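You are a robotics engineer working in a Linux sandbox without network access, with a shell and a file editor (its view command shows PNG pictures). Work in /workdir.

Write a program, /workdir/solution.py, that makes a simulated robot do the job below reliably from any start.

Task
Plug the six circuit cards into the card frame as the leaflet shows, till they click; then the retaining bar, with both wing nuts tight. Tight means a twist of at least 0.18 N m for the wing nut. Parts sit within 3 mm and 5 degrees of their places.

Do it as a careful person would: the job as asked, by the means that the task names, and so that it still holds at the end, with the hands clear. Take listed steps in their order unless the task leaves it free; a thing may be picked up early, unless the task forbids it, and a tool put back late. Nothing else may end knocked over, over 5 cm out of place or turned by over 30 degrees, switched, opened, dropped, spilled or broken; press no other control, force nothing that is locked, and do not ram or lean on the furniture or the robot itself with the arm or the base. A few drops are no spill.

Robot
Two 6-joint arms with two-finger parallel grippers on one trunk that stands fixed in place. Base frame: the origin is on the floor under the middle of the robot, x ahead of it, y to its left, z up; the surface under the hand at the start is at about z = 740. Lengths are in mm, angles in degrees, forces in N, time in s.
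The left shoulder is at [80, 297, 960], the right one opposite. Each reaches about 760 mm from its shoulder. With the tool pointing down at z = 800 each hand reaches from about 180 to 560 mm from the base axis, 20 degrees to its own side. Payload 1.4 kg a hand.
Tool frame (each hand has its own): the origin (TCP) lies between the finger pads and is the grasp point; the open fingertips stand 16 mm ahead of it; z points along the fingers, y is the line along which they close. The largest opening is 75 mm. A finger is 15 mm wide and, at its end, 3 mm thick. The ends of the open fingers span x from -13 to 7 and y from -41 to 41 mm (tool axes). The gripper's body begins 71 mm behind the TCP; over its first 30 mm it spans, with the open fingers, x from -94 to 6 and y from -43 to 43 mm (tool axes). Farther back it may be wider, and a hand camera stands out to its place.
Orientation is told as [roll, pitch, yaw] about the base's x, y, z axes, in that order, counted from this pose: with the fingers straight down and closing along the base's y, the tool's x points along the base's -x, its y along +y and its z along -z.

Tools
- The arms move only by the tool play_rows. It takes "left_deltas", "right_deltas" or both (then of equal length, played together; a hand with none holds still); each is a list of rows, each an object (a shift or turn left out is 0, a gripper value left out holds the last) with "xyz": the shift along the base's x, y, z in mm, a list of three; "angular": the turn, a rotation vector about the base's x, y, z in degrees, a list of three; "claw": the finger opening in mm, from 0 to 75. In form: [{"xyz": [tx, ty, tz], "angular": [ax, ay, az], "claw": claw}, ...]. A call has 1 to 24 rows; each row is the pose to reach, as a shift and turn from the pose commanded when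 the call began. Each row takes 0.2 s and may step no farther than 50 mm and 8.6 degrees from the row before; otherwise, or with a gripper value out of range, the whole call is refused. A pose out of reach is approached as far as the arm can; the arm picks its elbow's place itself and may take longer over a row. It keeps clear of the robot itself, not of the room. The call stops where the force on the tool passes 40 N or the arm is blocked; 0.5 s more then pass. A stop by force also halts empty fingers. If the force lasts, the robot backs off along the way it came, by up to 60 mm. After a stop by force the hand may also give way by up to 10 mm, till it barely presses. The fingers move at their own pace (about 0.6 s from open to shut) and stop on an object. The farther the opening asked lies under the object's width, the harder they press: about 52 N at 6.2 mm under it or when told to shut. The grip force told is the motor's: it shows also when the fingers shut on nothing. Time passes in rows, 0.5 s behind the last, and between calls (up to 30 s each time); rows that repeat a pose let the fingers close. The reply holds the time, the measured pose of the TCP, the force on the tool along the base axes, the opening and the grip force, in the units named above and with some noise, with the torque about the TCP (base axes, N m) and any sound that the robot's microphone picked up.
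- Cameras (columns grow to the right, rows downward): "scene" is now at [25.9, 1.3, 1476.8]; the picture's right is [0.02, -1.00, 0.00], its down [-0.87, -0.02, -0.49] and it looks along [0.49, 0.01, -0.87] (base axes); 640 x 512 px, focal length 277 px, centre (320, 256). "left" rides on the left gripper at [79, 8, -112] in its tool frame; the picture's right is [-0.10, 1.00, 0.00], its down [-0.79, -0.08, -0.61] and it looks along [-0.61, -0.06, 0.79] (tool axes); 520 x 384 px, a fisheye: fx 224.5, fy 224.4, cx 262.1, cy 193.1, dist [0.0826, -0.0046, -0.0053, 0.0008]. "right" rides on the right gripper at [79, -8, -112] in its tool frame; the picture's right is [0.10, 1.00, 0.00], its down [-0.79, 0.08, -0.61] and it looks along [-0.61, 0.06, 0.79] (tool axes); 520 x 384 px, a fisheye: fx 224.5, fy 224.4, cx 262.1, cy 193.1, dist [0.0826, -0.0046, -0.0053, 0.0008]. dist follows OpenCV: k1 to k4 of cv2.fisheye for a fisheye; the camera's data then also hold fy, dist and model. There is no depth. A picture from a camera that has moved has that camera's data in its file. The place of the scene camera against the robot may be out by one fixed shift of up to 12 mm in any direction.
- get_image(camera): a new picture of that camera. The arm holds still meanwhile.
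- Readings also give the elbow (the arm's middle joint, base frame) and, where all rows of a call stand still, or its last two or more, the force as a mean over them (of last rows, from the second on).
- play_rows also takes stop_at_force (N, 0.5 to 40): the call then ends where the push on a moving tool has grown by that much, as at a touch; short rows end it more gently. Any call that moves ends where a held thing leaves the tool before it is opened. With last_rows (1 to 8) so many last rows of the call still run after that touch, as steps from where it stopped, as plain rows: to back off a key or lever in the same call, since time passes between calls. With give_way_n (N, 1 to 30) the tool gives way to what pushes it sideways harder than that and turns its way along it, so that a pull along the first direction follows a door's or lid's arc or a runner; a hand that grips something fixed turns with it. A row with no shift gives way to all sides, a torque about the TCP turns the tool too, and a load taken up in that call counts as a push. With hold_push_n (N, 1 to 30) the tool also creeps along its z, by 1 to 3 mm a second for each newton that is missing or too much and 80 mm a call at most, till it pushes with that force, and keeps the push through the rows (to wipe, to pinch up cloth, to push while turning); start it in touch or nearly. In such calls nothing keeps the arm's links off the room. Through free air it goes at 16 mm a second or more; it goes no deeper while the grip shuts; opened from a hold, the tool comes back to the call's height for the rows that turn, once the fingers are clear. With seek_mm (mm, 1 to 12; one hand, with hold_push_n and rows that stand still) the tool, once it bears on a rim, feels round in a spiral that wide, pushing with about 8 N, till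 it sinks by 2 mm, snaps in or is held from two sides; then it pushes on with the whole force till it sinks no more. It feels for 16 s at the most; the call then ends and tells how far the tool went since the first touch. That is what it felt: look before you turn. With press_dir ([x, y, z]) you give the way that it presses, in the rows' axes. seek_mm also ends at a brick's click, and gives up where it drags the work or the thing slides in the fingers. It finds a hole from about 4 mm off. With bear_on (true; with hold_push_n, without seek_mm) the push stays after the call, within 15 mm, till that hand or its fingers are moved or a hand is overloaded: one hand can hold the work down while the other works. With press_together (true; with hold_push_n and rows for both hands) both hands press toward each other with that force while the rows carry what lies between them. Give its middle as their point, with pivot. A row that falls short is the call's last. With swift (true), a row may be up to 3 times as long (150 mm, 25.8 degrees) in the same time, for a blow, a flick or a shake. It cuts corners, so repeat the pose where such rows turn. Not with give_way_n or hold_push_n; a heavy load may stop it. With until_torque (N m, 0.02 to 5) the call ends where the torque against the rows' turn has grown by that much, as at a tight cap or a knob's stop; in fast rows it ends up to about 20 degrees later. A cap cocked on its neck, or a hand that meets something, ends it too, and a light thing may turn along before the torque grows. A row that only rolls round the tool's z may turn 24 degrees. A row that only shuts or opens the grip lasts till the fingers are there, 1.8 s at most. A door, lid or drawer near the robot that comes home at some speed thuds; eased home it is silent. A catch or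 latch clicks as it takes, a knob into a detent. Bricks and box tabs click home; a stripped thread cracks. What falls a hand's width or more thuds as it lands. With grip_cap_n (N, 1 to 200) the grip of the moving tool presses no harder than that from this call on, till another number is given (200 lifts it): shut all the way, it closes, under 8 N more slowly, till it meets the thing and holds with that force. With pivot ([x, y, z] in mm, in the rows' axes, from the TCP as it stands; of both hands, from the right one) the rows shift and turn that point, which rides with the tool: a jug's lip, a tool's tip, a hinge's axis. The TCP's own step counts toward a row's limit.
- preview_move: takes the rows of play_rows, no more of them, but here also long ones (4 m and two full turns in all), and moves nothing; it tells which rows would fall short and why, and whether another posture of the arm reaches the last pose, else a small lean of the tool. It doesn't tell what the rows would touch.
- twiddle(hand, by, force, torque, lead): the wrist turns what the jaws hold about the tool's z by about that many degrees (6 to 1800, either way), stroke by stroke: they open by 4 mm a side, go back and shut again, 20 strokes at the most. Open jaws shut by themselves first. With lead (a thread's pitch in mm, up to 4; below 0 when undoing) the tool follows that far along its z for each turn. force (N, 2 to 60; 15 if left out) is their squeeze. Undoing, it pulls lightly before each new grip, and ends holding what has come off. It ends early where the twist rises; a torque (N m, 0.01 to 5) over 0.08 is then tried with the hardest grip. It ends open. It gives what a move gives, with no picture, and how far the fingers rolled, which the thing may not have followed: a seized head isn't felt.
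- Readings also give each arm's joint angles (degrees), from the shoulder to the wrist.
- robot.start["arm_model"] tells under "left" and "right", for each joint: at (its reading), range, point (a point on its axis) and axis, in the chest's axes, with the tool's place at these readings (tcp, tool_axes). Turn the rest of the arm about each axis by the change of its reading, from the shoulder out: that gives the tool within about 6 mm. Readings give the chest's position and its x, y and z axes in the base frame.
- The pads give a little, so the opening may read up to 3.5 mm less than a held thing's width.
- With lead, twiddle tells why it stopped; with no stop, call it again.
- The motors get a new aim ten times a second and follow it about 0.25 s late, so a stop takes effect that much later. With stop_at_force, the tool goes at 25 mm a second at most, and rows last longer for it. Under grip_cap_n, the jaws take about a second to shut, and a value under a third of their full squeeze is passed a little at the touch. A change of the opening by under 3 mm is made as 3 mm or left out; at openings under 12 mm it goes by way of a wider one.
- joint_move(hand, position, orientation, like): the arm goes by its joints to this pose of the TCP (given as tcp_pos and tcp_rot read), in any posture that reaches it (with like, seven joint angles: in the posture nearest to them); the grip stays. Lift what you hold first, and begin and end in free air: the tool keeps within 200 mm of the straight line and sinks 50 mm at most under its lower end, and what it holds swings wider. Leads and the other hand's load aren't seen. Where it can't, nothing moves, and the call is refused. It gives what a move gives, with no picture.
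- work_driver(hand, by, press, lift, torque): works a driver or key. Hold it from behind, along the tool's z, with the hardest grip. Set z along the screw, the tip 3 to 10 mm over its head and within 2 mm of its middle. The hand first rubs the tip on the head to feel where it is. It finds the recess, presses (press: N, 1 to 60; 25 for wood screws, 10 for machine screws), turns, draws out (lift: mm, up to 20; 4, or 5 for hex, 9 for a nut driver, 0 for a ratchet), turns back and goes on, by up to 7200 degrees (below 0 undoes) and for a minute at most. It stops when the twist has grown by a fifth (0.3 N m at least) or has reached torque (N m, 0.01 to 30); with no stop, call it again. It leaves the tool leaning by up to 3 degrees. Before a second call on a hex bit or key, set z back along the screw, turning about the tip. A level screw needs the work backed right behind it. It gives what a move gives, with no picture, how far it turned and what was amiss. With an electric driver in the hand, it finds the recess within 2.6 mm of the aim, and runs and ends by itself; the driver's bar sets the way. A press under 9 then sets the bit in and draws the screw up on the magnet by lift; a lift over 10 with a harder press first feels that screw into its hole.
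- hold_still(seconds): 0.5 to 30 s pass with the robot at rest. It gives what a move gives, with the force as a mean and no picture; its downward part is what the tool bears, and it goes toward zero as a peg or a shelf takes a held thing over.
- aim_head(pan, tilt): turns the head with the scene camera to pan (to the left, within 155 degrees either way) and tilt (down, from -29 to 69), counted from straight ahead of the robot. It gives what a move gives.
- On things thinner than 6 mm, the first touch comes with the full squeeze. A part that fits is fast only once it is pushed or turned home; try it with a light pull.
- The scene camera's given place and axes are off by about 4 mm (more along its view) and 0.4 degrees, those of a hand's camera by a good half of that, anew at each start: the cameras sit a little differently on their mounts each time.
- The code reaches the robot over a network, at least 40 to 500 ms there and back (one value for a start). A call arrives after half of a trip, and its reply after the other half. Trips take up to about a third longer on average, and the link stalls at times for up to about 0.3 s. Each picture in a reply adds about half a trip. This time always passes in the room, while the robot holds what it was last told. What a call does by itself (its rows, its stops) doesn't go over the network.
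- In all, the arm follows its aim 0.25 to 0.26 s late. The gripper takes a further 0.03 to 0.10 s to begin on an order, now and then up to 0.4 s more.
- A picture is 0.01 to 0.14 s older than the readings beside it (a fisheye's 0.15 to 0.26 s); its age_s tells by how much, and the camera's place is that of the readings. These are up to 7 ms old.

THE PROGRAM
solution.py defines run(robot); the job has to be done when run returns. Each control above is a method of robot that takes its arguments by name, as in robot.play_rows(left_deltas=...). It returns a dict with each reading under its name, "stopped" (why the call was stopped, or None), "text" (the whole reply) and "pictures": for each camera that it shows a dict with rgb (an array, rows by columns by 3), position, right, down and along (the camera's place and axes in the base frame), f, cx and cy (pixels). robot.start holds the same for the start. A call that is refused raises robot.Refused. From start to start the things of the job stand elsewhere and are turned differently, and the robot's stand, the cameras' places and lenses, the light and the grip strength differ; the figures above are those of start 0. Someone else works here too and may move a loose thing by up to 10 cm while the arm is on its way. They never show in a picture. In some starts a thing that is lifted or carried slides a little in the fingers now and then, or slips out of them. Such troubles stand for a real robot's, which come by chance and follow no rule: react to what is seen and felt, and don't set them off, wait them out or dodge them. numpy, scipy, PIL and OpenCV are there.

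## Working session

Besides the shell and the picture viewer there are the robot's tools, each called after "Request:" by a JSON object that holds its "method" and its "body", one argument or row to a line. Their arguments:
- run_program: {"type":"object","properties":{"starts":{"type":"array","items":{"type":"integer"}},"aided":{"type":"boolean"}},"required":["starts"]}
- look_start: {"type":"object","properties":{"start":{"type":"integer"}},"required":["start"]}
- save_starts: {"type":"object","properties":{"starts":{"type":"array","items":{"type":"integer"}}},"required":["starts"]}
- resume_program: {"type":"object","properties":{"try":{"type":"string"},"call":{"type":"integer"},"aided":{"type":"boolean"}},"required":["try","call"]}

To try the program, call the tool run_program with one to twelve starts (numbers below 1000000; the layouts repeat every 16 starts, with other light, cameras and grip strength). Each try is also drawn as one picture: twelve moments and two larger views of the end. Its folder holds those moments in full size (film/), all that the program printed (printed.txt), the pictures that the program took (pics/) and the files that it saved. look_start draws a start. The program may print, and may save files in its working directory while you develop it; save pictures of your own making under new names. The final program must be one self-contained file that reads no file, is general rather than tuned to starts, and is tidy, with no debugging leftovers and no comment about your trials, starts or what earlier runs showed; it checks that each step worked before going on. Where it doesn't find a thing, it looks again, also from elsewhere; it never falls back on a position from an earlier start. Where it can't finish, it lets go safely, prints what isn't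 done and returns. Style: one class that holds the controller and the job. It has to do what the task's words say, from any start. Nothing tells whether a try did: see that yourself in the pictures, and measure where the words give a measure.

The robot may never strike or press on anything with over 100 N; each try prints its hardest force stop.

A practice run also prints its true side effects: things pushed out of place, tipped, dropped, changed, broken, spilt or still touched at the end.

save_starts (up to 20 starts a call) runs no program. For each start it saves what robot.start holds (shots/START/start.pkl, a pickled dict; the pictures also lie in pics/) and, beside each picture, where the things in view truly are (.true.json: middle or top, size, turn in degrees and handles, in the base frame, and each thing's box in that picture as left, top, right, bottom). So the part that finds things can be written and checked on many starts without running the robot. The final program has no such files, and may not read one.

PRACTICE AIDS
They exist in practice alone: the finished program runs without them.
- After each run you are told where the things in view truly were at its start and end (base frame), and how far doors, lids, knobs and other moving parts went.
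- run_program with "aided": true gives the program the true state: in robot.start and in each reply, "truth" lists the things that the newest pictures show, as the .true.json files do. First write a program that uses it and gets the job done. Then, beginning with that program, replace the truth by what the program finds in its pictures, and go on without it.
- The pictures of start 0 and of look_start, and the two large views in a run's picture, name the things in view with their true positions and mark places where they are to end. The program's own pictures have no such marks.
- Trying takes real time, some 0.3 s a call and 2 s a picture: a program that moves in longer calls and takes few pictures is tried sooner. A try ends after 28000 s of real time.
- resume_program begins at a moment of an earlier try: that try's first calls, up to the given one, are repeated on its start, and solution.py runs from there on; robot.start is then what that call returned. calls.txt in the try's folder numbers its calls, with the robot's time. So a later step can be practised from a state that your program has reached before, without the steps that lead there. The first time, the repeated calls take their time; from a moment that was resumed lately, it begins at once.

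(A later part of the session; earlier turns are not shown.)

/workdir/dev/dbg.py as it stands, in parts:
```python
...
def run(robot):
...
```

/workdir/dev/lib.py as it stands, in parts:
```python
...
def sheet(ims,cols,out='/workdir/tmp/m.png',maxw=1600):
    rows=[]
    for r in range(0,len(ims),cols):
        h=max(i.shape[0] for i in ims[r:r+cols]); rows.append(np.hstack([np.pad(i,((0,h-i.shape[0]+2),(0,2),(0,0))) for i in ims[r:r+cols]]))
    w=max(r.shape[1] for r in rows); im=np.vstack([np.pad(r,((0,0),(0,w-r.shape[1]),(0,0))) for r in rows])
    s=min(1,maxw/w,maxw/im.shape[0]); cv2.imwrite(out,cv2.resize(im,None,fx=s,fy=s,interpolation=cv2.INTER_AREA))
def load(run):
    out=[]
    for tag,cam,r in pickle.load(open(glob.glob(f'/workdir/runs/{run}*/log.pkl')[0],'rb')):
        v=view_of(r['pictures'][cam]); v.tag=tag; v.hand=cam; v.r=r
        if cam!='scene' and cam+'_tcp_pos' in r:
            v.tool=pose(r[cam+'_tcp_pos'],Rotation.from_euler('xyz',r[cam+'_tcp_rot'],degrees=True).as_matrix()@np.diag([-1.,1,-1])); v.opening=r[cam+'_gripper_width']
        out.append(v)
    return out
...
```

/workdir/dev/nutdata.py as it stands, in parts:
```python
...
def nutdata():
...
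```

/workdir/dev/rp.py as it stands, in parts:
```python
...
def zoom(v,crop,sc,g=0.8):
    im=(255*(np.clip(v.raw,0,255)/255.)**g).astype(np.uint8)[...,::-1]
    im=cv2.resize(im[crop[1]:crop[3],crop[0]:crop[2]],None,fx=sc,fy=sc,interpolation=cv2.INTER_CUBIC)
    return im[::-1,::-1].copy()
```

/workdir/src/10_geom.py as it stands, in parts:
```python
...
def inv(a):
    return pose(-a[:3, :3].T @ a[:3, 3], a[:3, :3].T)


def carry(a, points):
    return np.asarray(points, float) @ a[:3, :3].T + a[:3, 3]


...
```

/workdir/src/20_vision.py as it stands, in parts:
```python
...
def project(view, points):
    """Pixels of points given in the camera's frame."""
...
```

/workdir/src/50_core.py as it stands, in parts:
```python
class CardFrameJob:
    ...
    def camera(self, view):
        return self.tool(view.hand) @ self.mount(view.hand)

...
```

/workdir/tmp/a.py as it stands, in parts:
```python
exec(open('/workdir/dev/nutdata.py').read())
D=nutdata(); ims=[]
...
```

```bash
cd /workdir; cat src/35_room.py src/50_core.py src/55_move.py
```

```text
# ------------------------------------------------------------------ room to move

def block(where, xs, ys, zs):
    """An obstacle: the way into its own frame, and its half sizes."""
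    low, high = np.sort([xs, ys, zs]).T
    return inv(where @ pose((low + high) / 2)), (high - low) / 2


def blocks_of(solids, where):
    return [block(where, *np.c_[s.corners.min(0), s.corners.max(0)])
            for s in solids if s.edges and s.colour != 'hole']


def skin(solids, spacing):
    """Points along the edges of solids."""
    return np.vstack([np.linspace(a, b, int(norm(b - a) / spacing) + 2)[:-1]
                      for solid in solids for a, b, *_ in solid.edges])


def gripper_skin(hand, opening):
    reach = max(opening / 2 + 24, 43)
    body = [box((-94, 6), (-reach, reach), (-101, -71), 'finger'),
            box((-80, -8), (-20, 20), (-230, -71), 'finger'),
            box((-62, -26), (-36, 36), (-230, -71), 'finger'),
            box((-70, -18), (-30, 30), (-72, -71), 'finger'),
            box((-10, 75), (-12, 12), (-150, -125), 'finger')]
    camera = placed([box((-16, 16), (-17, 17), (-28, 3), 'finger')],
                    pose((79, 8 * SIDE[hand], -112), rot_y(-37.7)))
    return np.vstack([skin(finger_solids(hand, opening), 6), skin(body + camera, 12)])


def clearance(points, tool, blocks):
    """The least distance from points that ride with the tool to any obstacle."""
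    into = np.array([b[0] for b in blocks]) @ tool
    halves = np.array([b[1] for b in blocks])
    near = norm(np.maximum(np.abs(into[:, :3, 3]) - halves, 0), axis=1) < 260
    if not near.any():
        return 100.0
    beyond = (np.abs(into[near, :3, :3] @ points.T + into[near, :3, 3:])
              - halves[near, :, None])
    deepest = beyond.max(1).min()
    return deepest if deepest < 0 else np.sqrt((np.maximum(beyond, 0) ** 2).sum(1).min())


class CardFrameJob:
    """The controller of both arms, what it knows of the bench, and the job itself."""

    def __init__(self, robot):
        self.robot = robot
        self.random = np.random.default_rng(0)
        self.state, self.doubt = np.zeros(57), np.eye(57) * 1e4
        self.arms = {hand: Bag(lead=np.zeros(6), trim=np.zeros(6), adrift=False) for hand in SIDE}
        self.note(robot.start)
        spread = np.r_[[1.5] * 6, 0.4 * JOINT_SAG + 0.01, JOINT_PLAY, [0.4] * 3, [0.25] * 3]
        for hand, arm in self.arms.items():
            self.state[STATE[hand][6:12]] = JOINT_SAG
            self.doubt[STATE[hand], STATE[hand]] = spread ** 2
            arm.command, arm.looked_at = arm.read, arm.joints
            arm.mount = self.camera_mount(hand, view_of(robot.start['pictures'][hand]))
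            arm.goal = self.tool(hand)
        self.bodies = {'frame': frame_solids(), 'card board': card_board_solids(),
                       'clamp board': clamp_board_solids()}
        self.parts = {colour: Bag(solids=card_solids('unknown'), on='card board', plain=False,
                                  pose=flat(x, y, BOARD_TOP), spacing=2.0, least_quality=0.55,
                                  at_rest=[0.7, 1.5, 0.2, 0.2, 1, 0.5])
                      for colour, (x, y) in zip(LEAFLET, HOLDERS)}
        self.parts['bar'] = Bag(solids=bar_solids(), on='clamp board', plain=False,
                                pose=flat(-35, 0, 22, 90), spacing=1.5, least_quality=0.45,
                                at_rest=[2, 2, 0.2, 0.2, 0.1, 1])
        self.walls = []

    # -------------------------------------------------------------- readings

    def call(self, name, **arguments):
        reply = getattr(self.robot, name)(**arguments)
        self.note(reply)
        return reply

    def note(self, reply):
        for hand, arm in self.arms.items():
            if hand + '_tcp_pos' in reply:
                turn = Rotation.from_euler('xyz', reply[hand + '_tcp_rot'], degrees=True)
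                arm.read = pose(reply[hand + '_tcp_pos'], turn.as_matrix() @ DOWN)
                arm.joints = arm_joints(hand, arm.read)
                arm.opening = reply[hand + '_gripper_width']

    def camera_mount(self, hand, view):
        """Where a hand's camera truly sits, told by the fingers in its picture."""
        arm = self.arms[hand]
        backdrop = blind(box((-400, 300), (-400, 400), (150, 151), 'mat'))
        fingers = model_of([backdrop] + finger_solids(hand, arm.opening), 1.5)
        view.free[245:] = 0
        given = inv(arm.read) @ view.pose
        found = fit_edges([(view, inv(given))], fingers, np.eye(4), [2.3] * 3 + [0.25] * 3)
        return inv(found.pose) @ given

    def play_kept(self, hand, joints):
        """How much of the play seen at the last look still holds at these joint angles."""
        return np.exp(-((joints - self.arms[hand].looked_at) / 12) ** 2)

    def bias(self, hand, joints):
        """True joint angles less those that the motors read."""
        offset, sag, play, _ = self.state[STATE[hand]].reshape(4, 6)
        return (offset + sag * weight_torques(hand, joints) + play * self.play_kept(hand, joints)
                - JOINT_BACKLASH * self.arms[hand].lead)

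    def tool(self, hand):
        """The best guess at where the tool truly is."""
        joints = self.arms[hand].joints
        return arm_pose(hand, joints + self.bias(hand, joints))

    def mount(self, hand):
        return nudge(self.state[STATE[hand][18:]]) @ self.arms[hand].mount

    def where(self, name):
        """The pose of a hand, a large thing or a part, in the base frame."""
        if name in SIDE:
            return self.tool(name)
        if name in LANDMARKS:
            x, y, yaw = self.state[STATE[name]]
            return flat(x, y, TABLE, yaw)
        if name == 'table':
            return pose((0, 0, TABLE))
        return self.where(self.parts[name].on) @ self.parts[name].pose

    def attach(self, name, support, where=None):
        """From now on the part rides with `support`."""
        where = self.where(name) if where is None else where
        self.parts[name].on, self.parts[name].pose = support, inv(self.where(support)) @ where

    def riders(self, support):
        return {name: part for name, part in self.parts.items() if part.on == support}

    def load_of(self, support, but=None):
        """The solids of the parts that ride with `support`, in its frame."""
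        return [solid for name, part in self.riders(support).items() if name != but
                for solid in placed(part.solids, part.pose)]

    # -------------------------------------------------------------- seeing

    def unsettle(self, name, mm, degrees):
        """Allow that a large thing has moved by about this much."""
        self.doubt[STATE[name], STATE[name]] += np.square([mm, mm, degrees])

    def relocate(self, name, where):
        index = STATE[name]
        self.state[index] = *where[:2, 3], yaw_of(where)
        self.doubt[index, :] = self.doubt[:, index] = 0
        self.unsettle(name, 8, 3)

    def model(self, name):
        """A large thing with what it bears; shiny loose parts serve as occluders only."""
        solids = list(self.bodies[name])
        for part in self.riders(name).values():
            solids += [s if part.plain else blind(s) for s in placed(part.solids, part.pose)]
        return model_of(solids)

    def look(self, hand):
        """Take a picture with a hand's camera and learn from the large things in it."""
        arm = self.arms[hand]
        view = view_of(self.call('get_image', camera=hand)['pictures'][hand])
        view.hand, view.sighted = hand, set()
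        self.screen(view)

        play, kept = STATE[hand][12:18], self.play_kept(hand, arm.joints)
        self.state[play] *= kept
        self.doubt[play, :] *= kept[:, None]
        self.doubt[:, play] *= kept
        self.doubt[play, play] += JOINT_PLAY ** 2 * (1.5 - kept ** 2)
        arm.looked_at = arm.joints
        for name in sorted(LANDMARKS, key=lambda n: norm(self.where(n)[:2, 3] - arm.read[:2, 3])):
            self.unsettle(name, 0.2, 0.05)
            self.sight(view, name)
        return view

    def screen(self, view):
        """Mask the gripper's body; `view.beyond` also masks the fingers and what they hold."""
        hand = view.hand
        opening, seen = self.arms[hand].opening, inv(self.mount(hand))
        hide(view, gripper_body(opening), seen)
        view.beyond = Bag(**{**vars(view), 'free': view.free.copy()})
        hide(view.beyond, finger_solids(hand, opening), seen, 2)
        hide(view.beyond, self.load_of(hand), seen, 4)

    def camera(self, view):
        return self.tool(view.hand) @ self.mount(view.hand)

    def expected(self, view, name):
        """How a large thing should appear, and how that changes with the filter's state."""
        hand, joints = view.hand, self.arms[view.hand].joints
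        where, tool = self.where(name), self.tool(hand)

        def into_thing(origin, axes):
            to_thing = where[:3, :3].T
            lever = np.radians(np.cross(axes.T, where[:3, 3] - origin)).T
            return np.block([[to_thing @ axes, to_thing @ lever], [np.zeros((3, 3)), to_thing @ axes]])

        by_joint = -into_thing(tool[:3, 3], np.eye(3)) @ arm_jacobian(hand, joints)
        jacobian = np.zeros((6, len(self.state)))
        jacobian[:, STATE[hand]] = np.hstack([by_joint, by_joint * weight_torques(hand, joints),
                                              by_joint, -into_thing(tool[:3, 3], tool[:3, :3])])
        jacobian[:, STATE[name]] = into_thing(where[:3, 3], np.eye(3))[:, [0, 1, 5]]
        return inv(self.camera(view)) @ where, jacobian

    def sight(self, view, name):
        """Fit a large thing near where it is expected and correct the filter by it."""
        seen, jacobian = self.expected(view, name)
        if norm(seen[:3, 3]) > 520:
            return False
        model = self.model(name)
        spread = jacobian @ self.doubt @ jacobian.T
        loose = 4 * spread + np.diag([1.0] * 3 + [0.1] * 3)
        if np.trace(spread[:3, :3]) > 40:
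            seen_at = self.scan(view, name, model, 30, (-4, -2, 0, 2, 4))
            found = fit_edges([(view.beyond, np.eye(4))], model, seen_at, loose, prior=seen)
        else:
            found = fit_edges([(view.beyond, np.eye(4))], model, seen, loose, (8, 4, 3))
        miss = step_of(inv(seen) @ found.pose)
        noise = 5 * found.spread + np.diag([0.01] * 3 + [0.001] * 3)
        self.trace('sight', name, found, miss, miss @ np.linalg.solve(spread + noise, miss))
        if found.count < 120 or found.quality < 0.55:
            return False
        if miss @ np.linalg.solve(spread + noise, miss) > 40:
            self.unsettle(name, 4, 1.5)
            spread = jacobian @ self.doubt @ jacobian.T
            if miss @ np.linalg.solve(spread + noise, miss) > 90:
                return False
        gain = self.doubt @ jacobian.T @ np.linalg.inv(spread + noise)
        self.state += gain @ miss
        self.doubt -= gain @ jacobian @ self.doubt
        self.doubt = (self.doubt + self.doubt.T) / 2
        view.sighted.add(name)
        return True

    def scan(self, view, name, model, reach, turns):
        """The best match for a large thing within `reach` of its place, in the camera's frame."""
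        camera = self.camera(view)
        best = match(view.beyond, camera, model, self.where(name), 25, 160, reach, turns, 3.0)[0]
        return inv(camera) @ best[1]

    def trace(self, *things):
        pass

    def refit(self, view, name, spread, spans=(8, 4, 3), nudges=()):
        """Fit a part in a picture, from its believed pose and from nudged ones.

        The pose found is in the frame of what bears the part.
        """
        part, where = self.parts[name], self.where(name)
        around = placed(finger_solids(view.hand, self.arms[view.hand].opening + 1),
                        inv(where) @ self.tool(view.hand))
        for other in (*LANDMARKS, view.hand):
            if norm(self.where(other)[:2, 3] - where[:2, 3]) < 260:
                around += placed(self.bodies.get(other, []) + self.load_of(other, but=name),
                                 inv(where) @ self.where(other))
        model = model_of(part.solids + [blind(solid) for solid in around], part.spacing)
        views = [(view, inv(self.camera(view)) @ self.where(part.on))]
        found = max((fit_edges(views, model, part.pose @ step, spread, spans, part.pose)
                     for step in (np.eye(4), *nudges)), key=lambda fit: fit.quality)
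        self.trace('refit', name, found, step_of(inv(part.pose) @ found.pose))
        return found

    # -------------------------------------------------------------- moving

    def play(self, hand, aims, **options):
        """Send joint aims as rows; returns the last reply."""
        arm = self.arms[hand]
        poses = [arm.command]
        for joints in aims:
            start, goal = poses[-1], arm_pose(hand, np.clip(joints, JOINT_LOW - 1, JOINT_HIGH + 1))
            count = int(max(np.divide(gap(start, goal), (48, 8.2)))) + 1
            poses += [between(start, goal, (k + 1) / count) for k in range(count)]
        heard = ''
        for first in range(1, len(poses), 24):
            batch, origin = poses[first:first + 24], arm.command
            rows = [{'xyz': (p[:3, 3] - origin[:3, 3]).tolist(),
                     'angular': vec_of(p[:3, :3] @ origin[:3, :3].T).tolist()} for p in batch]
            reply = self.call('play_rows', **{hand + '_deltas': rows}, **options)
            heard += reply['text']
            arm.command = batch[-1]
            if reply['stopped'] or 'short by' in reply['text']:
                self.trace('cut')
                arm.command, arm.goal, arm.adrift = arm.read, self.tool(hand), True
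                break
        return Bag(stopped=reply['stopped'], clicked='snap' in heard or 'click' in heard, text=heard)

    def follow(self, hand, path, forces=None, **options):
        """Take the tool through true joint angles, leading each joint by its friction."""
        arm = self.arms[hand]
        last, aims = arm_joints(hand, arm.goal), []
        for k, joints in enumerate(path):
            arm.lead = np.clip(arm.lead + (joints - last) / 0.25, -1, 1)
            arm.target = joints - self.bias(hand, joints - self.state[STATE[hand][:6]])
            extra = 0 if forces is None else yielding(hand, joints, forces[k])
            aims.append(arm.target + JOINT_FRICTION * arm.lead - JOINT_DROOP + arm.trim + extra)
            last = joints
        arm.goal = arm_pose(hand, last)
        return self.play(hand, aims + aims[-1:], **options)

    def line(self, hand, start, goal, step):
        """Joint angles along a straight line, slowing toward its end."""
        count = int(1.3 * max(np.divide(gap(start, goal), (step, min(step, 6))))) + 2
        shares = np.sin(np.pi / 2 * np.arange(1, count + 1) / count)
        return [arm_joints(hand, between(start, goal, share)) for share in shares]

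    def glide(self, hand, goal, step=6.0, **options):
        return self.follow(hand, self.line(hand, self.arms[hand].goal, goal, step), **options)

    def press(self, hand, force, start=(0, 0, 0), rows=4):
        """Stay in place and let the push go from `start` to `force`."""
        joints = arm_joints(hand, self.arms[hand].goal)
        return self.follow(hand, [joints] * rows, np.linspace(start, force, rows + 1)[1:])

    def retrim(self, hand):
        """After a move through free air: allow next time for what the joints fell short."""
        arm = self.arms[hand]
        if not arm.adrift:
            arm.trim = np.clip(arm.trim + 0.35 * (arm.target - arm.joints), -3, 3)

    def grip(self, hand, opening, **options):
        self.call('play_rows', **{hand + '_deltas': [{'claw': float(opening)}]}, **options)
        return self.arms[hand].opening

    def obstacles(self, but=()):
        frame = self.where('frame')
        blocks = [block(pose(), (-500, 1500), (-1500, 1500), (0, TABLE)),
                  block(frame, (-128, 128), (-62, 61), (0, 31)),
                  block(frame, (-95, 95), (-34, 34), (0, SOCKET_TOP))] + self.walls
        blocks += [block(frame, (-95, 95), (34 * s, 43 * s), (0, GUIDE_TOP)) for s in (-1, 1)]
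        for x in STUDS:
            blocks += [block(frame, (x - 6, x + 6), (-6, 6), (0, POST_TOP)),
                       block(frame, (x - 3, x + 3), (-3, 3), (0, STUD_TOP))]
        for name in LANDMARKS[1:]:
            blocks += blocks_of(self.bodies[name], self.where(name))
        for name, part in self.parts.items():
            if part.on not in SIDE and name not in but:
                blocks += blocks_of(part.solids, self.where(name))
        return blocks

    def outline(self, hand):
        """Points on the gripper and on what it holds."""
        load = self.load_of(hand)
        points = gripper_skin(hand, self.arms[hand].opening)
        return np.vstack([points, skin(load, 6)]) if load else points

    def route(self, hand, start, goal):
        """Joint angles from one pose to another that keep as clear of everything as may be."""
        points, blocks = self.outline(hand), self.obstacles()
        ends = [(end, clearance(points, end, blocks) - 1) for end in (start, goal)]

        def stopover(end, rise, drift):
            for share in np.linspace(1, 0, 11):
                trial = shifted(end, (*drift, share * rise))
                if room_left(hand, trial) > 2:
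                    return trial
            return end

        def rate(stops, enough):
            path, worst = [], 0.0
            for a, b in zip(stops, stops[1:]):
                joints, far = arm_joints(hand, a), arm_joints(hand, b)
                while norm(far - joints) > 1e-6 and worst > enough:
                    here = arm_pose(hand, joints)
                    room = clearance(points, here, blocks)
                    wanted = min([22] + [free + 0.3 * gap(here, end)[0] for end, free in ends])
                    worst = min(worst, room - wanted)
                    speed = gap(here, arm_pose(hand, joints + 0.01 * unit(far - joints)))
                    step = np.clip(0.8 * room, 7, 36)
                    stride = 0.01 / max(np.divide(speed, (step, min(0.4 * step, 7.5))))
                    joints = joints + min(stride, 9, norm(far - joints)) * unit(far - joints)
                    path.append(joints)
            return worst, path

        best = rate([start, goal], -np.inf)
        for attempt in range(60):
            if best[0] > -0.5:
                break
            drifts = self.random.normal(0, 2.0 * max(attempt - 3, 0), (2, 2))
            rises = [30 * (attempt + 1)] * 2 if attempt < 4 else self.random.uniform(15, 170, 2)
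            stops = [stopover(*choice) for choice in zip((start, goal), rises, drifts)]
            best = max(best, rate([start, *stops, goal], best[0]), key=lambda way: way[0])
        self.trace('route', best[0], attempt, len(best[1]))
        return best[1]

    def travel(self, hand, goal):
        """Go round all obstacles to a pose in free air."""
        arm = self.arms[hand]
        if room_left(hand, goal) < -1:
            raise RuntimeError('a place that the job needs is out of reach')
        for _ in range(3):
            if arm.adrift:
                self.anchor(hand)
            arm.goal = self.tool(hand)
            path = [arm_joints(hand, arm.goal)] + self.route(hand, arm.goal, goal)
            ease = [path[-1] + share * (path[max(len(path) - 2, 0)] - path[-1]) for share in (0.4, 0.1, 0)]
            self.follow(hand, path[1:-1] + ease)
            if not arm.adrift:
                return self.retrim(hand)
        raise RuntimeError(f'the {hand} arm is held up on its way')

    def anchor(self, hand):
        """After a stop the robot's aim is unknown: give it a known one."""
        arm = self.arms[hand]
        here = raised(arm.read, 3)
        angles = Rotation.from_matrix(here[:3, :3] @ DOWN).as_euler('xyz', degrees=True)
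        try:
            self.call('joint_move', hand=hand, position=here[:3, 3].tolist(),
                      orientation=angles.tolist(), like=np.insert(arm.joints, 2, 0).tolist())
            arm.command = here
        except self.robot.Refused:
            pass
        arm.adrift, arm.trim = False, np.zeros(6)

    def park(self, hand):
        self.travel(hand, aim((200, 480 * SIDE[hand], 1000), 40 * SIDE[hand]))

    def run_in(self, hand, goal, work, height):
        """A pose above the goal from which every joint has some way to go."""
        joints, pivot = arm_joints(hand, goal), carry(goal, work)
        axes = rot_z(bearing_of(hand, pivot))
        starts = [raised(turned(goal, axes @ turn, pivot), height)
                  for turn in product((-3, 3), (-4, -2, 0, 2, 4), (-3, 3))]
        return max(starts, key=lambda start: min(
            room_left(hand, start), (np.abs(arm_joints(hand, start) - joints) / JOINT_FRICTION).min()))

    def home_in(self, hand, wanted, look, work, within, height=12.0, tries=3):
        """Repeat one and the same approach till the camera shows the tool where it is wanted.

        `work` holds the points (tool frame) that matter, `within` the level and the upright
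        miss that they may have. Returns whether they got there.
        """
        def there():
            miss = carry(self.tool(hand), work) - carry(wanted(), work)
            self.trace('miss', miss, self.arms[hand].target - self.arms[hand].joints)
            return norm(miss[:, :2], axis=1).max() < within[0] and np.abs(miss[:, 2]).max() < within[1]

        offset = inv(wanted()) @ self.run_in(hand, wanted(), np.mean(work, 0), height)
        for _, repeat in product(range(tries), range(4)):
            goal = wanted()
            self.follow(hand, self.line(hand, self.arms[hand].goal, goal @ offset, 14)
                        + self.line(hand, goal @ offset, goal, 4))
            self.retrim(hand)
            if self.arms[hand].adrift:
                return False
            if repeat == 3 or there():
                if not look():
                    return False
                if there():
                    return True
        return False
```

```bash
cd /workdir; cat src/60_survey.py src/65_hold.py src/70_cards.py src/72_bar.py; cat dev/dbg.py dev/x5.py dev/x6.py dev/x3.py dev/rp.py dev/nutdata.py dev/t.sh dev/mk.sh
```

```text
    # -------------------------------------------------------------- finding things

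    def overview(self, names=LANDMARKS):
        """Find large things with the head camera, the arms being out of its way."""
        sides = {'frame': 0, 'card board': 230, 'clamp board': -250}
        missing = set(names)
        for pan, tilt in ((0, 60), (20, 55), (-20, 55), (0, 69)):
            self.call('aim_head', pan=pan, tilt=tilt)
            view = view_of(self.call('get_image', camera='scene')['pictures']['scene'])
            for name in sorted(missing):
                model = self.model(name)
                height = 30 if name == 'frame' else BOARD_TOP
                rough = match(view, view.pose, model, flat(430, sides[name], TABLE), height,
                              190, 230, range(0, 360, 12), 5)[0][1]
                score, where = max((match(view, view.pose, model, rough @ flat(0, 0, 0, flip), height,
                                          190, 25, range(-9, 10, 3), 3.5)[0] for flip in (0, 180)),
                                   key=lambda result: result[0])
                self.trace('overview', name, score, where[:2, 3], yaw_of(where))
                if score > 0.4:
                    self.relocate(name, where)
                    missing.remove(name)
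            if not missing:
                return
        raise RuntimeError('not found: ' + ', '.join(sorted(missing)))

    def vantage(self, hand, spot, yaw, height, least_lean=0):
        """A reachable pose at about this height from which the camera has a spot in view."""
        points, blocks = self.outline(hand), self.obstacles()
        heading = rot_z(yaw)[:, 0]
        inward = -rot_z(bearing_of(hand, spot))[:, 0]
        for back, lean in sorted(product(range(0, 300, 20), range(least_lean, 31, 10)),
                                 key=lambda choice: choice[0] + 3 * choice[1]):
            place = np.r_[spot[:2], height] + back * inward + (30 - 2.0 * lean) * heading
            view = aim(place, yaw, lean)
            if room_left(hand, view) > 6 and clearance(points, view, blocks) > 18:
                return view
        raise RuntimeError('no place to look from')

    def survey(self):
        """Find the frame and the boards, then look closely with the hands."""
        for hand, arm in self.arms.items():
            path = np.linspace(arm_joints(hand, arm.goal),
                               arm_joints(hand, aim((200, 480 * SIDE[hand], 1000), 40 * SIDE[hand])), 14)
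            self.follow(hand, path[1:])
        self.overview()
        boards = np.array([self.where(name)[:3, 3] for name in LANDMARKS[1:]])
        back = boards[:, 0].mean() + 235
        self.walls = [block(pose(), (back, back + 200), (-900, 900), (0, TABLE + 270)),
                      block(pose(), (0, 900), (boards[1, 1] - 500, boards[1, 1] - 200), (0, TABLE + 110)),
                      block(pose(), (-150, 70), (-110, 110), (0, 1500))]

    def inspect(self, hand, name, turn=0.0, height=930.0, spot=(0, 0, 0), lean=0):
        """Look at a large thing from above; if it isn't there, find it again."""
        for attempt in range(4):
            place = carry(self.where(name), spot)
            yaw = bearing_of(hand, place) + turn + 25 * (attempt // 2)
            self.travel(hand, self.vantage(hand, place, yaw, height, lean))
            view = self.look(hand)
            if name in view.sighted or self.regain(view, name):
                return view
            for arm in SIDE:
                self.park(arm)
            self.overview([name])
        raise RuntimeError(f'the {name} cannot be made out')

    def regain(self, view, name):
        """Search a picture widely for a large thing that has been moved."""
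        model = self.model(name)
        seen = self.scan(view, name, model, 125, range(-42, 43, 6))
        found = fit_edges([(view.beyond, np.eye(4))], model, seen, [10] * 3 + [4] * 3, (12, 6, 3))
        self.trace('regain', name, found)
        if found.quality < 0.6 or found.count < 200:
            return False
        self.relocate(name, self.camera(view) @ found.pose)
        return self.sight(view, name)

    def face_frame(self, hand):
        """Tell the frame's ends apart: the sockets' dark slits run out toward the red panel."""
        lead = 0.0
        for turn in (0, 50, -50):
            view = self.inspect(hand, 'frame', turn)
            model, seen = self.model('frame'), inv(self.camera(view)) @ self.where('frame')
            for x in SLOTS:
                front, rear = (colours_at(view.beyond, model, seen, [(x, s * y, SOCKET_TOP) for y in range(20, 33)])
                               for s in (-1, 1))
                if min(len(front), len(rear)) > 4:
                    lead += np.log((rear[:, 1].mean() + 5) / (front[:, 1].mean() + 5))
            self.trace('facing', lead)
            if abs(lead) > 1.2:
                break
        if lead < 0:
            self.state[STATE['frame'][2]] += 180
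            self.unsettle('frame', 1, 0.2)

    def sort_cards(self):
        """Tell which card stands in which holder, and which way it faces."""
        shades, faces = [[] for _ in HOLDERS], [{-1: [], 1: []} for _ in HOLDERS]
        for side in (1, -1):
            board = self.where('card board')
            turn = wrap(yaw_of(board) + 90 * (1 + side) - bearing_of('left', board[:3, 3]))
            view = self.inspect('left', 'card board', np.clip(turn, -80, 80), 925, (20 * side, -30, 0), 20)
            model = self.model('card board')
            seen = inv(self.camera(view)) @ self.where('card board')
            wood = np.median(colours_at(view.beyond, model, seen, list(product(
                range(-70, 71, 10), (-140, -35, -25, 90, 130), [BOARD_TOP]))), 0)
            view.beyond.image = view.image * (COLOURS['wood'][:3] / wood).astype(np.float32)
            for k, (x, y) in enumerate(HOLDERS):
                shades[k] += list(colours_at(view.beyond, model, seen, list(product(
                    [x + 6 * side], y + np.arange(-20, 21, 2), [BOARD_TOP + 72]))))
                faces[k][side] += list(colours_at(view.beyond, model, seen, list(product(
                    [x + 3 * side], y + np.arange(-30, 31, 1.5), BOARD_TOP + np.arange(30, 46, 1.5)))))
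        looks = opponent(np.array([np.median(shade or [COLOURS['unknown'][:3]], 0) for shade in shades]))
        known = opponent(np.array([COLOURS[colour][:3] for colour in LEAFLET]) * (0.66, 0.54, 0.43))
        costs = norm((known[:, None] - looks) * (0.7, 1, 1), axis=2)
        for colour, k in zip(LEAFLET, linear_sum_assignment(costs)[1]):
            ahead, behind = (studded(faces[k][side]) for side in (1, -1))
            self.trace('card', colour, k, costs[:, k], ahead, behind, len(faces[k][1]), len(faces[k][-1]), np.median(shades[k], 0))
            card = self.parts[colour]
            card.solids, card.plain = card_solids(colour), True
            card.pose = (flat(*HOLDERS[k], BOARD_TOP, 0 if ahead > behind else 180)
                         @ pose((-0.2, 0, 0), rot_y(2.0)))

    # -------------------------------------------------------------- taking hold

    def locate(self, view, name):
        """Follow a resting part in a picture; says whether it is still there."""
        part = self.parts[name]
        found = self.refit(view, name, part.at_rest)
        if found.quality > part.least_quality:
            part.pose = found.pose
        return found.quality > part.least_quality

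    def track(self, view, name, sure=True):
        """Follow a held part, which may slide or swing in the fingers; says whether it is there."""
        part = self.parts[name]
        pads = inv(part.pose) @ pose((0, 0, 10))
        swings = [turned(np.eye(4), swing * pads[:3, 1], pads[:3, 3]) for swing in (-6, -3, 3, 6)]
        tight = [0.5, 0.3, 0.3, 0.3, 0.4, 0.3] if sure else [1.5, 1, 1, 0.7, 1.5, 0.7]
        found = self.refit(view, name, spread_about(pads, tight), (3, 3), [] if sure else swings[1:3])
        if found.quality < part.least_quality + 0.17:
            moved = self.refit(view, name, spread_about(pads, [3, 1, 3, 1, 5, 1]), (5, 3), swings)
            found = moved if moved.quality > found.quality + 0.06 else found
        if found.quality > part.least_quality:
            part.pose = found.pose
        return found.quality > part.least_quality

    def take(self, hand, name, wanted, opening, rise):
        """Grip a part with the tool at `wanted()` and lift it; says whether it came along."""
        def look():
            return self.locate(self.look(hand), name)

        self.grip(hand, opening)
        self.travel(hand, raised(wanted(), 25))
        if not (look() and self.home_in(hand, wanted, look, [(0, 0, 10)], (1.5, 1.2))):
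            return False
        self.trace('at', step_of(inv(wanted()) @ self.tool(hand)))
        width = self.grip(hand, 0)
        self.trace('width', width)
        support = self.parts[name].on
        self.attach(name, hand)
        before = self.parts[name].pose
        self.glide(hand, raised(self.arms[hand].goal, rise), 6)
        if support in LANDMARKS:
            self.unsettle(support, 1.5, 0.5)
        held = self.track(self.look(hand), name, sure=False)
        self.trace('in hand', step_of(self.parts[name].pose @ inv(before)))
        return held

    def steer(self, hand, name, place, points, within, height):
        """Bring a held part to `place()` above the frame, judged by some of its points."""
        part = self.parts[name]

        def wanted():
            return place() @ inv(part.pose)

        def look():
            view = self.look(hand)
            return self.track(view, name) and 'frame' in view.sighted

        self.travel(hand, raised(wanted(), height + 5))
        return look() and self.home_in(hand, wanted, look, carry(part.pose, points), within, height)

    def lower(self, hand, name, place, step=3.0):
        """Move a held part straight to a place; returns how far above it the part stays."""
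        self.glide(hand, place @ inv(self.parts[name].pose), step)
        self.trace('lowered', step_of(inv(place) @ self.where(name)), self.reply.get(hand + '_contact_force'))
        return self.where(name)[2, 3] - place[2, 3]

    def let_go(self, hand, name, support, opening, rise=25.0):
        self.grip(hand, opening)
        self.attach(name, support)
        self.glide(hand, raised(self.arms[hand].goal, rise), 8)

    # -------------------------------------------------------------- the cards

    def slot(self, colour, height=CARD_HOME):
        return self.where('frame') @ pose((SLOTS[LEAFLET.index(colour)], 0, height))

    def card_grip(self, colour):
        """The hand, and the grip on the handle's ends, that reach both holder and slot best."""
        options = []
        for hand, yaw, lean in product(SIDE, (0, 180), range(0, 41, 5)):
            grip = pinch((0, 0, 71.5), yaw, lean, 5.5)
            take = self.where(colour) @ grip
            room = min(room_left(hand, p) for p in (
                take, raised(take, 35), self.slot(colour) @ grip, self.slot(colour, 92) @ grip))
            high = room_left(hand, self.slot(colour, 125) @ grip)
            options.append((lean / 10 + max(12 - room, 0) / 2 + 2 * (high < 2) + 2 * (hand == 'right'),
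                            hand, yaw, lean, room, grip))
        best = min(options, key=lambda option: option[0])
        self.trace('grip', colour, *best[:5])
        return best[1], best[-1]

    def plug_card(self, colour):
        hand, grip = self.card_grip(colour)
        if not self.take(hand, colour, lambda: self.where(colour) @ grip, 66, 30):
            return False
        corners = [(0, -38, CARD_TAB), (0, 38, CARD_TAB)]
        if not self.steer(hand, colour, lambda: self.slot(colour, GUIDE_TOP - 3), corners, (1.3, 3), 10):
            return False
        self.lower(hand, colour, self.slot(colour, GUIDE_TOP - 21))
        self.lower(hand, colour, self.slot(colour))
        reply = self.press(hand, (0, 0, -20), rows=8)
        self.trace('pushed', reply.clicked, self.reply.get(hand + '_contact_force'))
        self.press(hand, (0, 0, 0), (0, 0, -20))
        self.track(self.look(hand), colour)
        self.trace('end', step_of(inv(self.slot(colour)) @ self.where(colour)))
        self.let_go(hand, colour, 'frame', 66)
        self.parts[colour].pose = inv(self.where('frame')) @ self.slot(colour)
        return True

    # -------------------------------------------------------------- the bar

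    def bar_grip(self):
        """The hand, grip and way round that reach both the bar and the studs best."""
        options = []
        for hand, yaw, flip, lean in product(SIDE, (0, 180), (0, 180), range(0, 46, 5)):
            grip = pinch((0, 0, BAR_THICKNESS / 2), yaw, lean, 7)
            take, put = self.where('bar') @ grip, self.where('frame') @ flat(0, 0, POST_TOP, flip) @ grip
            room = min(room_left(hand, p) for p in (take, raised(take, 35), put, raised(put, 38)))
            options.append((lean / 10 + max(12 - room, 0) / 2, hand, yaw, lean, room, flip, grip))
        best = min(options, key=lambda option: option[0])
        self.trace('grip', *best[:6])
        return best[1], best[-1], best[-2]

    def lay_bar(self):
        hand, grip, flip = self.bar_grip()

        def place(height):
            return self.where('frame') @ flat(0, 0, height, flip)

        self.locate(self.inspect(hand, 'clamp board', spot=(-35, 0, 0)), 'bar')
        if not self.take(hand, 'bar', lambda: self.where('bar') @ grip, 36, 30):
            return False
        holes = [(x, 0, 0) for x in STUDS]
        if not self.steer(hand, 'bar', lambda: place(STUD_TOP + 3), holes, (1.0, 2), 10):
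            self.trace('not steered')
        self.lower(hand, 'bar', place(STUD_TOP - 8), 2)
        self.track(self.look(hand), 'bar')
        self.lower(hand, 'bar', place(POST_TOP), 2)
        self.track(self.look(hand), 'bar')
        self.trace('end', step_of(inv(place(POST_TOP)) @ self.where('bar')))
        self.let_go(hand, 'bar', 'frame', 36)
        return True

import pickle, time
np.set_printoptions(precision=2, suppress=True, linewidth=220)
class Dev(CardFrameJob):
    def __init__(self, robot):
        self.log = open('trace.txt', 'w'); self.n = 0; self.pic = 0; self.now = robot.start['time']; self.snaps = []
        super().__init__(robot)
    def call(self, name, **k):
        self.n += 1
        r = super().call(name, **k); self.now = r.get('time', self.now); self.reply = r
        if name == 'get_image': self.pic = self.n; self.trace('PIC', k['camera'])
        for line in r['text'].split('\n'):
            if not line.startswith(('left_', 'right_', 'time', 'chest', 'head', 'picture')) and 'joints allow' not in line and 'taken' not in line and 'stops so far' not in line and line.strip(): self.trace('TEXT', line[:300])
        return r
    def look(self, hand):
        v = super().look(hand); self.snap(hand); return v
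    def snap(self, hand):
        import copy
        self.snaps.append(dict(n=self.pic, hand=hand, state=self.state.copy(), doubt=self.doubt.copy(), walls=self.walls,
            arms={h: copy.deepcopy(vars(a)) for h, a in self.arms.items()}, parts={k: copy.deepcopy({a: b for a, b in vars(p).items() if a != 'solids'}) for k, p in self.parts.items()}))
    def trace(self, *things):
        out = []
        for t in things:
            if isinstance(t, Bag) and hasattr(t, 'quality'): out.append('q%.2f n%d' % (t.quality, t.count))
            elif isinstance(t, float): out.append('%.2f' % t)
            elif isinstance(t, np.ndarray): out.append(' '.join(str(t).split()))
            else: out.append(str(t))
        print('%d %.0fs' % (self.n, self.now), *out, file=self.log, flush=True)
    def dump(self):
        pickle.dump(self.snaps, open('snaps.pkl', 'wb'))
def run(robot):
    job = Dev(robot)
    try:
        main(job)
    except Exception:
        import traceback; traceback.print_exc(); print(traceback.format_exc(), file=job.log, flush=True)
    finally:
        job.dump()
def main(j):
    j.survey()
    j.face_frame('left')
    j.park('left')
    j.lay_bar()
    j.inspect('right','frame',0,950)
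    for y in (-90,80): j.inspect('right','clamp board',0,900,(0,y,0))
def main(j):
    j.survey()
    nuts={}
    def see():
        for t in j.reply.get('truth',[]):
            if 'nut' in t['name']: nuts[tuple(t['centre'])]=t
    j.grip('right',44)
    for y in (-70,90): j.inspect('right','clamp board',0,900,(0,y,0)); see()
    pickle.dump(list(nuts.values()),open('nuts.pkl','wb'))
    for c in list(nuts):
        c=np.array(c)
        for turn in (-45,45):
            b=bearing_of('right',c)
            try: j.travel('right',j.vantage('right',c,b+turn,805))
            except RuntimeError as e: print(e); continue
            j.look('right')
def main(j):
    j.survey()
    j.face_frame('left')
    j.sort_cards()
    for c in LEAFLET[:3]:
        h=j.take_card(c); j.plug_card(h,c)
    j.inspect('left','frame',30,950)
"""Replay helper: rebuild job state and view for each look of a run."""
exec(open('/workdir/dev/lib.py').read())
import os, copy
_src=''.join(open(f).read() for f in sorted(glob.glob('/workdir/src/[5-8]*.py')))
exec(_src)
def pics_of(run):
    d=glob.glob(f'/workdir/runs/{run}*')[0]
    ns=[int(l.split()[0]) for l in open(d+'/trace.txt') if ' PIC ' in l]
    fs=[f for f in sorted(glob.glob(d+'/pics/*.png')) if not os.path.basename(f).startswith('000')]
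    return d,dict(zip(ns,fs[-len(ns):]))
def picture(f):
    j=json.load(open(f[:-4]+'.json')); j['rgb']=cv2.imread(f)[...,::-1]; return j
def replay(run,n):
    d,P=pics_of(run)
    s=[s for s in pickle.load(open(d+'/snaps.pkl','rb')) if s['n']==n][-1]
    j=CardFrameJob.__new__(CardFrameJob); j.random=np.random.default_rng(0)
    j.state,j.doubt,j.walls=s['state'],s['doubt'],s['walls']; j.arms={h:Bag(**a) for h,a in s['arms'].items()}
    j.bodies={'frame':frame_solids(),'card board':card_board_solids(),'clamp board':clamp_board_solids()}
    j.parts={k:Bag(**p,solids=bar_solids() if k=='bar' else nut_solids() if 'nut' in k else card_solids(k if p['plain'] else 'unknown')) for k,p in s['parts'].items()}
    v=view_of(picture(P[n])); v.hand=h=s['hand']; v.sighted=set()
    j.screen(v)
    return j,v
def zoom(v,crop,sc,g=0.8):
    im=(255*(np.clip(v.raw,0,255)/255.)**g).astype(np.uint8)[...,::-1]
    im=cv2.resize(im[crop[1]:crop[3],crop[0]:crop[2]],None,fx=sc,fy=sc,interpolation=cv2.INTER_CUBIC)
    return im[::-1,::-1].copy()
exec(open('/workdir/dev/rp.py').read())
def nutdata():
    out=[]
    for d in sorted(glob.glob('/workdir/runs/017_*')):
        run=os.path.basename(d); _,PP=pics_of(run); S=pickle.load(open(d+'/snaps.pkl','rb'))
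        nuts=pickle.load(open(d+'/nuts.pkl','rb')); JV=[replay(run,s['n']) for s in S]
        far=[(j,v) for j,v in JV if j.tool('right')[2,3]>860]
        for t in nuts:
            c=np.array(t['centre']); near=[(j,v) for j,v in JV if j.tool('right')[2,3]<860 and norm(j.tool('right')[:2,3]-c[:2])<50]
            out.append(Bag(run=run,t=t,c=c,far=far,near=near))
    return out
#!/bin/bash
# usage: t.sh RUN [extra exclude regex]
grep -vE "PIC|route -?0.0|sight c|${2:-zzzz}" /workdir/runs/$1*/trace.txt -h | cut -c1-${W:-170}
#!/bin/bash
cd /workdir; cat src/[0-8]*.py dev/dbg.py dev/$1.py > solution.py; python3 -c "import ast;ast.parse(open('solution.py').read())"
```

```bash
cd /workdir; cat dev/lib.py; python3 -c "
import pickle,glob
for d in sorted(glob.glob('runs/017_*')):
    for t in pickle.load(open(d+'/nuts.pkl','rb')): print(d[-8:],{k:v for k,v in t.items() if k!='box'})
" | cut -c1-330; ls runs/017_*/ | head -12; ls shots | head -30
```

```text
import numpy as np, cv2, pickle, glob, json, time, sys
from types import SimpleNamespace as Bag
from numpy.linalg import norm
from scipy.spatial.transform import Rotation
np.set_printoptions(precision=2, suppress=True, linewidth=200)
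for _f in sorted(glob.glob('/workdir/src/[0-4]*.py')): exec(open(_f).read())
def overlay(view, items, sc=3, crop=None, g=0.8):
    im=(255*(np.clip(view.raw,0,255)/255.)**g).astype(np.uint8)[...,::-1].copy()
    im[view.free<0.5]//=2
    H,W=im.shape[:2]
    im=cv2.resize(im,None,fx=sc,fy=sc,interpolation=cv2.INTER_CUBIC); allp=[]
    for k,(model,seen) in enumerate(items):
        idx,px,n=visible_edges(view,model,seen); allp.append(px)
        for p in (px+0.5)*sc-0.5:
            cv2.circle(im,tuple(np.round(p*8).astype(int)),6,[(255,255,0),(255,0,255),(0,255,255)][k%3],-1,cv2.LINE_AA,3)
    if crop is None:
        a=np.vstack(allp); lo=np.maximum(a.min(0)-8,0).astype(int); hi=np.minimum(a.max(0)+8,[W,H]).astype(int); crop=(*lo,*hi)
    im=im[int(crop[1]*sc):int(crop[3]*sc),int(crop[0]*sc):int(crop[2]*sc)]
    return im[::-1,::-1].copy() if view.dist is not None else im
def sheet(ims,cols,out='/workdir/tmp/m.png',maxw=1600):
    rows=[]
    for r in range(0,len(ims),cols):
        h=max(i.shape[0] for i in ims[r:r+cols]); rows.append(np.hstack([np.pad(i,((0,h-i.shape[0]+2),(0,2),(0,0))) for i in ims[r:r+cols]]))
    w=max(r.shape[1] for r in rows); im=np.vstack([np.pad(r,((0,0),(0,w-r.shape[1]),(0,0))) for r in rows])
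    s=min(1,maxw/w,maxw/im.shape[0]); cv2.imwrite(out,cv2.resize(im,None,fx=s,fy=s,interpolation=cv2.INTER_AREA))
def load(run):
    out=[]
    for tag,cam,r in pickle.load(open(glob.glob(f'/workdir/runs/{run}*/log.pkl')[0],'rb')):
        v=view_of(r['pictures'][cam]); v.tag=tag; v.hand=cam; v.r=r
        if cam!='scene' and cam+'_tcp_pos' in r:
            v.tool=pose(r[cam+'_tcp_pos'],Rotation.from_euler('xyz',r[cam+'_tcp_rot'],degrees=True).as_matrix()@np.diag([-1.,1,-1])); v.opening=r[cam+'_gripper_width']
        out.append(v)
    return out
def bundle(build, P, free, shots, spans=(5,3,3,2,2), spacing=2.0, spread=(15,15,15,4,4,4), verbose=True):
    """shots: Bag(views=[(view,to_cam)], pose, arg). Schur-eliminated shape fit."""
    P=dict(P)
    for span in spans:
        cache={}
        def mods(arg):
            if arg not in cache:
                M=model_of(build(P,*arg),spacing); D=[]
                for k in free:
                    for eps in (1e-3,-1e-3,1e-5):
                        M2=model_of(build({**P,k:P[k]+eps},*arg),spacing)
                        if M2.points.shape==M.points.shape: break
                    D.append((M2.points-M.points)/eps if M2.points.shape==M.points.shape else 0*M.points)
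                cache[arg]=(M,np.stack(D,-1))
            return cache[arg]
        H=np.eye(len(free))*0.3; g=np.zeros(len(free)); qs=[]; rs=[]
        for s in shots:
            args=getattr(s,'args',None) or [getattr(s,'arg',())]*len(s.views)
            sp=np.array(getattr(s,'spread',spread),float)
            for it in range(3):
                Js=[];Ks=[];ms=[];ws=[];tw=0
                for (v,tc),arg in zip(s.views,args):
                    M,D=mods(arg); e=edge_evidence(v,M,tc@s.pose,span)
                    if e is None: continue
                    J,m,w=edge_terms(v,e,tc@s.pose,max(0.4*span,0.7)); Js.append(J);ms.append(m);ws.append(w);Ks.append(np.einsum('nd,ndk->nk',J[:,:3],D[e.index])); tw+=e.weight.sum()
                J,K,m,w=map(np.concatenate,(Js,Ks,ms,ws))
                A=(J.T*w)@J+np.diag(sp**-2.); b=(J.T*w)@m
                if hasattr(s,'prior'): b=b-np.diag(sp**-2.)@step_of(inv(s.prior)@s.pose)
                s.A,s.B,s.b=A,(J.T*w)@K,b
                if it<2: s.pose=s.pose@nudge(np.linalg.solve(A,b))
            H+=(K.T*w)@K-s.B.T@np.linalg.solve(A,s.B); g+=(K.T*w)@m-s.B.T@np.linalg.solve(A,b)
            s.quality=w.sum()/tw; qs.append(s.quality); rs.append(np.sqrt((w*m*m).sum()/w.sum()))
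        d=np.linalg.solve(H,g)
        for s in shots: s.pose=s.pose@nudge(np.linalg.solve(s.A,s.b-s.B@d))
        for k,x in zip(free,d): P[k]=P[k]+x
        if verbose: print(span,'q %.3f rms %.3f'%(np.mean(qs),np.mean(rs)),'step %.2f'%np.abs(d).max())
    print({k:round(float(x),2) for k,x in P.items()})
    return P
def start_views(i):
    s=pickle.load(open(f'/workdir/shots/{i}/start.pkl','rb')); out={}
    for cam,p in s['pictures'].items():
        v=view_of(p); v.hand=cam; v.r=s; out[cam]=v
        if cam!='scene': v.tool=pose(s[cam+'_tcp_pos'],Rotation.from_euler('xyz',s[cam+'_tcp_rot'],degrees=True).as_matrix()@np.diag([-1.,1,-1])); v.opening=s[cam+'_gripper_width']
    return out
def truth(i):
    T={}
    for c in ['scene','left','right']:
        for t in json.load(open(f'/workdir/shots/{i}/pics/000_{c}.true.json'))['things']: T[(t['name'],tuple(t['centre']))]=t
    return list(T.values())
def calib(v):
    M=model_of([blind(box((-400,300),(-400,400),(150,151),'mat'))]+finger_solids(v.hand,v.opening),1.5)
    w=Bag(**vars(v)); w.free=v.free.copy(); w.free[245:]=0
    f=fit_edges([(w,inv(v.pose)@v.tool)],M,np.eye(4),[2.3,2.3,2.3,.25,.25,.25])
    return inv(f.pose)@inv(v.tool)@v.pose
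def prep(V,start):
    mounts={h:calib(start_views(start)[h]) for h in('left','right')}
    for v in V:
        if v.hand!='scene':
            v.mount=mounts[v.hand]; v.pose=v.tool@v.mount; hide_gripper(v,v.hand,v.opening,v.mount)
    return V
_start16 {'name': 'wing nut', 'centre': [309.0, -161.0, 756.0], 'size': [32.0, 12.0, 19.0], 'yaw': 174.0, 'tilt': 90, 'foot_top_z': [750.0, 762.0]}
_start16 {'name': 'wing nut', 'centre': [502.0, -302.0, 756.0], 'size': [32.0, 12.0, 19.0], 'yaw': -125.0, 'tilt': 90, 'foot_top_z': [750.0, 762.0]}
_start18 {'name': 'wing nut', 'centre': [517.0, -160.0, 756.0], 'size': [32.0, 12.0, 19.0], 'yaw': -137.0, 'tilt': 90, 'foot_top_z': [750.0, 762.0]}
_start18 {'name': 'wing nut', 'centre': [334.0, -309.0, 756.0], 'size': [32.0, 12.0, 19.0], 'yaw': -123.0, 'tilt': 90, 'foot_top_z': [750.0, 762.0]}
_start19 {'name': 'wing nut', 'centre': [490.0, -209.0, 746.0], 'size': [32.0, 12.0, 19.0], 'yaw': -1.0, 'tilt': 115, 'foot_top_z': [736.0, 755.0]}
_start19 {'name': 'wing nut', 'centre': [522.0, -401.0, 756.0], 'size': [32.0, 12.0, 19.0], 'yaw': -1.0, 'tilt': 90, 'foot_top_z': [750.0, 762.0]}
_start21 {'name': 'wing nut', 'centre': [187.0, -162.0, 749.0], 'size': [32.0, 12.0, 19.0], 'yaw': 33.0, 'tilt': 75, 'foot_top_z': [734.0, 763.0]}
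_start21 {'name': 'wing nut', 'centre': [269.0, -230.0, 756.0], 'size': [32.0, 12.0, 19.0], 'yaw': 70.0, 'tilt': 90, 'foot_top_z': [750.0, 762.0]}
_start25 {'name': 'wing nut', 'centre': [329.0, -181.0, 749.0], 'size': [32.0, 12.0, 19.0], 'yaw': 137.0, 'tilt': 75, 'foot_top_z': [734.0, 763.0]}
_start25 {'name': 'wing nut', 'centre': [432.0, -79.0, 749.0], 'size': [32.0, 12.0, 19.0], 'yaw': -40.0, 'tilt': 76, 'foot_top_z': [734.0, 763.0]}
_start27 {'name': 'wing nut', 'centre': [491.0, -387.0, 756.0], 'size': [32.0, 12.0, 19.0], 'yaw': -146.0, 'tilt': 90, 'foot_top_z': [750.0, 762.0]}
_start27 {'name': 'wing nut', 'centre': [518.0, -237.0, 756.0], 'size': [32.0, 12.0, 19.0], 'yaw': -97.0, 'tilt': 90, 'foot_top_z': [750.0, 762.0]}
_start28 {'name': 'wing nut', 'centre': [292.0, -419.0, 750.0], 'size': [32.0, 12.0, 19.0], 'yaw': -163.0, 'tilt': 66, 'foot_top_z': [738.0, 762.0]}
_start28 {'name': 'wing nut', 'centre': [368.0, -346.0, 756.0], 'size': [32.0, 12.0, 19.0], 'yaw': -55.0, 'tilt': 90, 'foot_top_z': [750.0, 762.0]}
_start30 {'name': 'wing nut', 'centre': [497.0, -424.0, 756.0], 'size': [32.0, 12.0, 19.0], 'yaw': -111.0, 'tilt': 90, 'foot_top_z': [750.0, 762.0]}
_start30 {'name': 'wing nut', 'centre': [548.0, -391.0, 756.0], 'size': [32.0, 12.0, 19.0], 'yaw': 27.0, 'tilt': 90, 'foot_top_z': [750.0, 762.0]}
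_start31 {'name': 'wing nut', 'centre': [350.0, -173.0, 756.0], 'size': [32.0, 12.0, 19.0], 'yaw': 168.0, 'tilt': 90, 'foot_top_z': [750.0, 762.0]}
_start31 {'name': 'wing nut', 'centre': [306.0, -308.0, 756.0], 'size': [32.0, 12.0, 19.0], 'yaw': 59.0, 'tilt': 90, 'foot_top_z': [750.0, 762.0]}
_start38 {'name': 'wing nut', 'centre': [475.0, -330.0, 756.0], 'size': [32.0, 12.0, 19.0], 'yaw': 104.0, 'tilt': 90, 'foot_top_z': [750.0, 762.0]}
_start38 {'name': 'wing nut', 'centre': [303.0, -244.0, 756.0], 'size': [32.0, 12.0, 19.0], 'yaw': 85.0, 'tilt': 90, 'foot_top_z': [750.0, 762.0]}
runs/017_start16/:
calls.txt
film
film.png
nuts.pkl
pics
printed.txt
snaps.pkl
solution.py
trace.txt

runs/017_start18/:
0
1
10
11
12
13
14
15
2
3
4
5
6
7
8
9
```

View /workdir/start0/pics/000_scene.png

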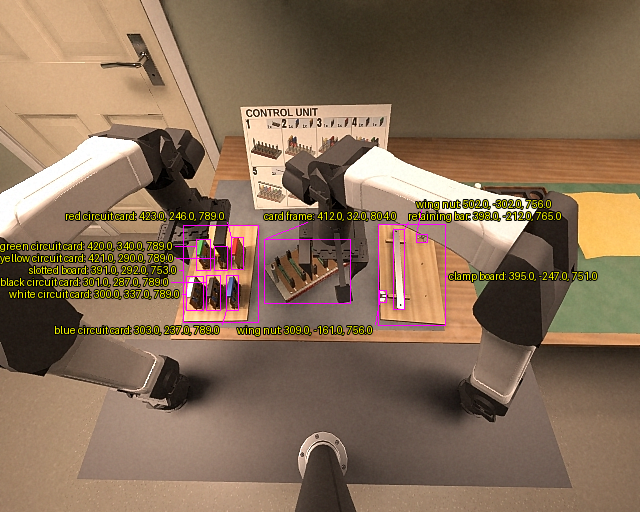

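```bash
cd /workdir; cat > tmp/n1.py <<'E'
exec(open('/workdir/dev/nutdata.py').read())
N=nutdata(); ims=[]
for n in N:
    for j,v in (n.near+n.near)[:2]:
        c=n.c.copy()
        px=project(v,carry(inv(j.camera(v)),c)).round().astype(int)
        x0,y0=np.clip(px[0]-40,0,440),np.clip(px[1]-40,0,304)
        im=zoom(v,(x0,y0,x0+80,y0+80),2.5); cv2.putText(im,n.run[9:]+' t%d'%n.t['tilt'],(2,12),0,0.45,(0,255,0)); ims.append(im)
sheet(ims,8)
E
python3 tmp/n1.py
```

```text
(no output)
```

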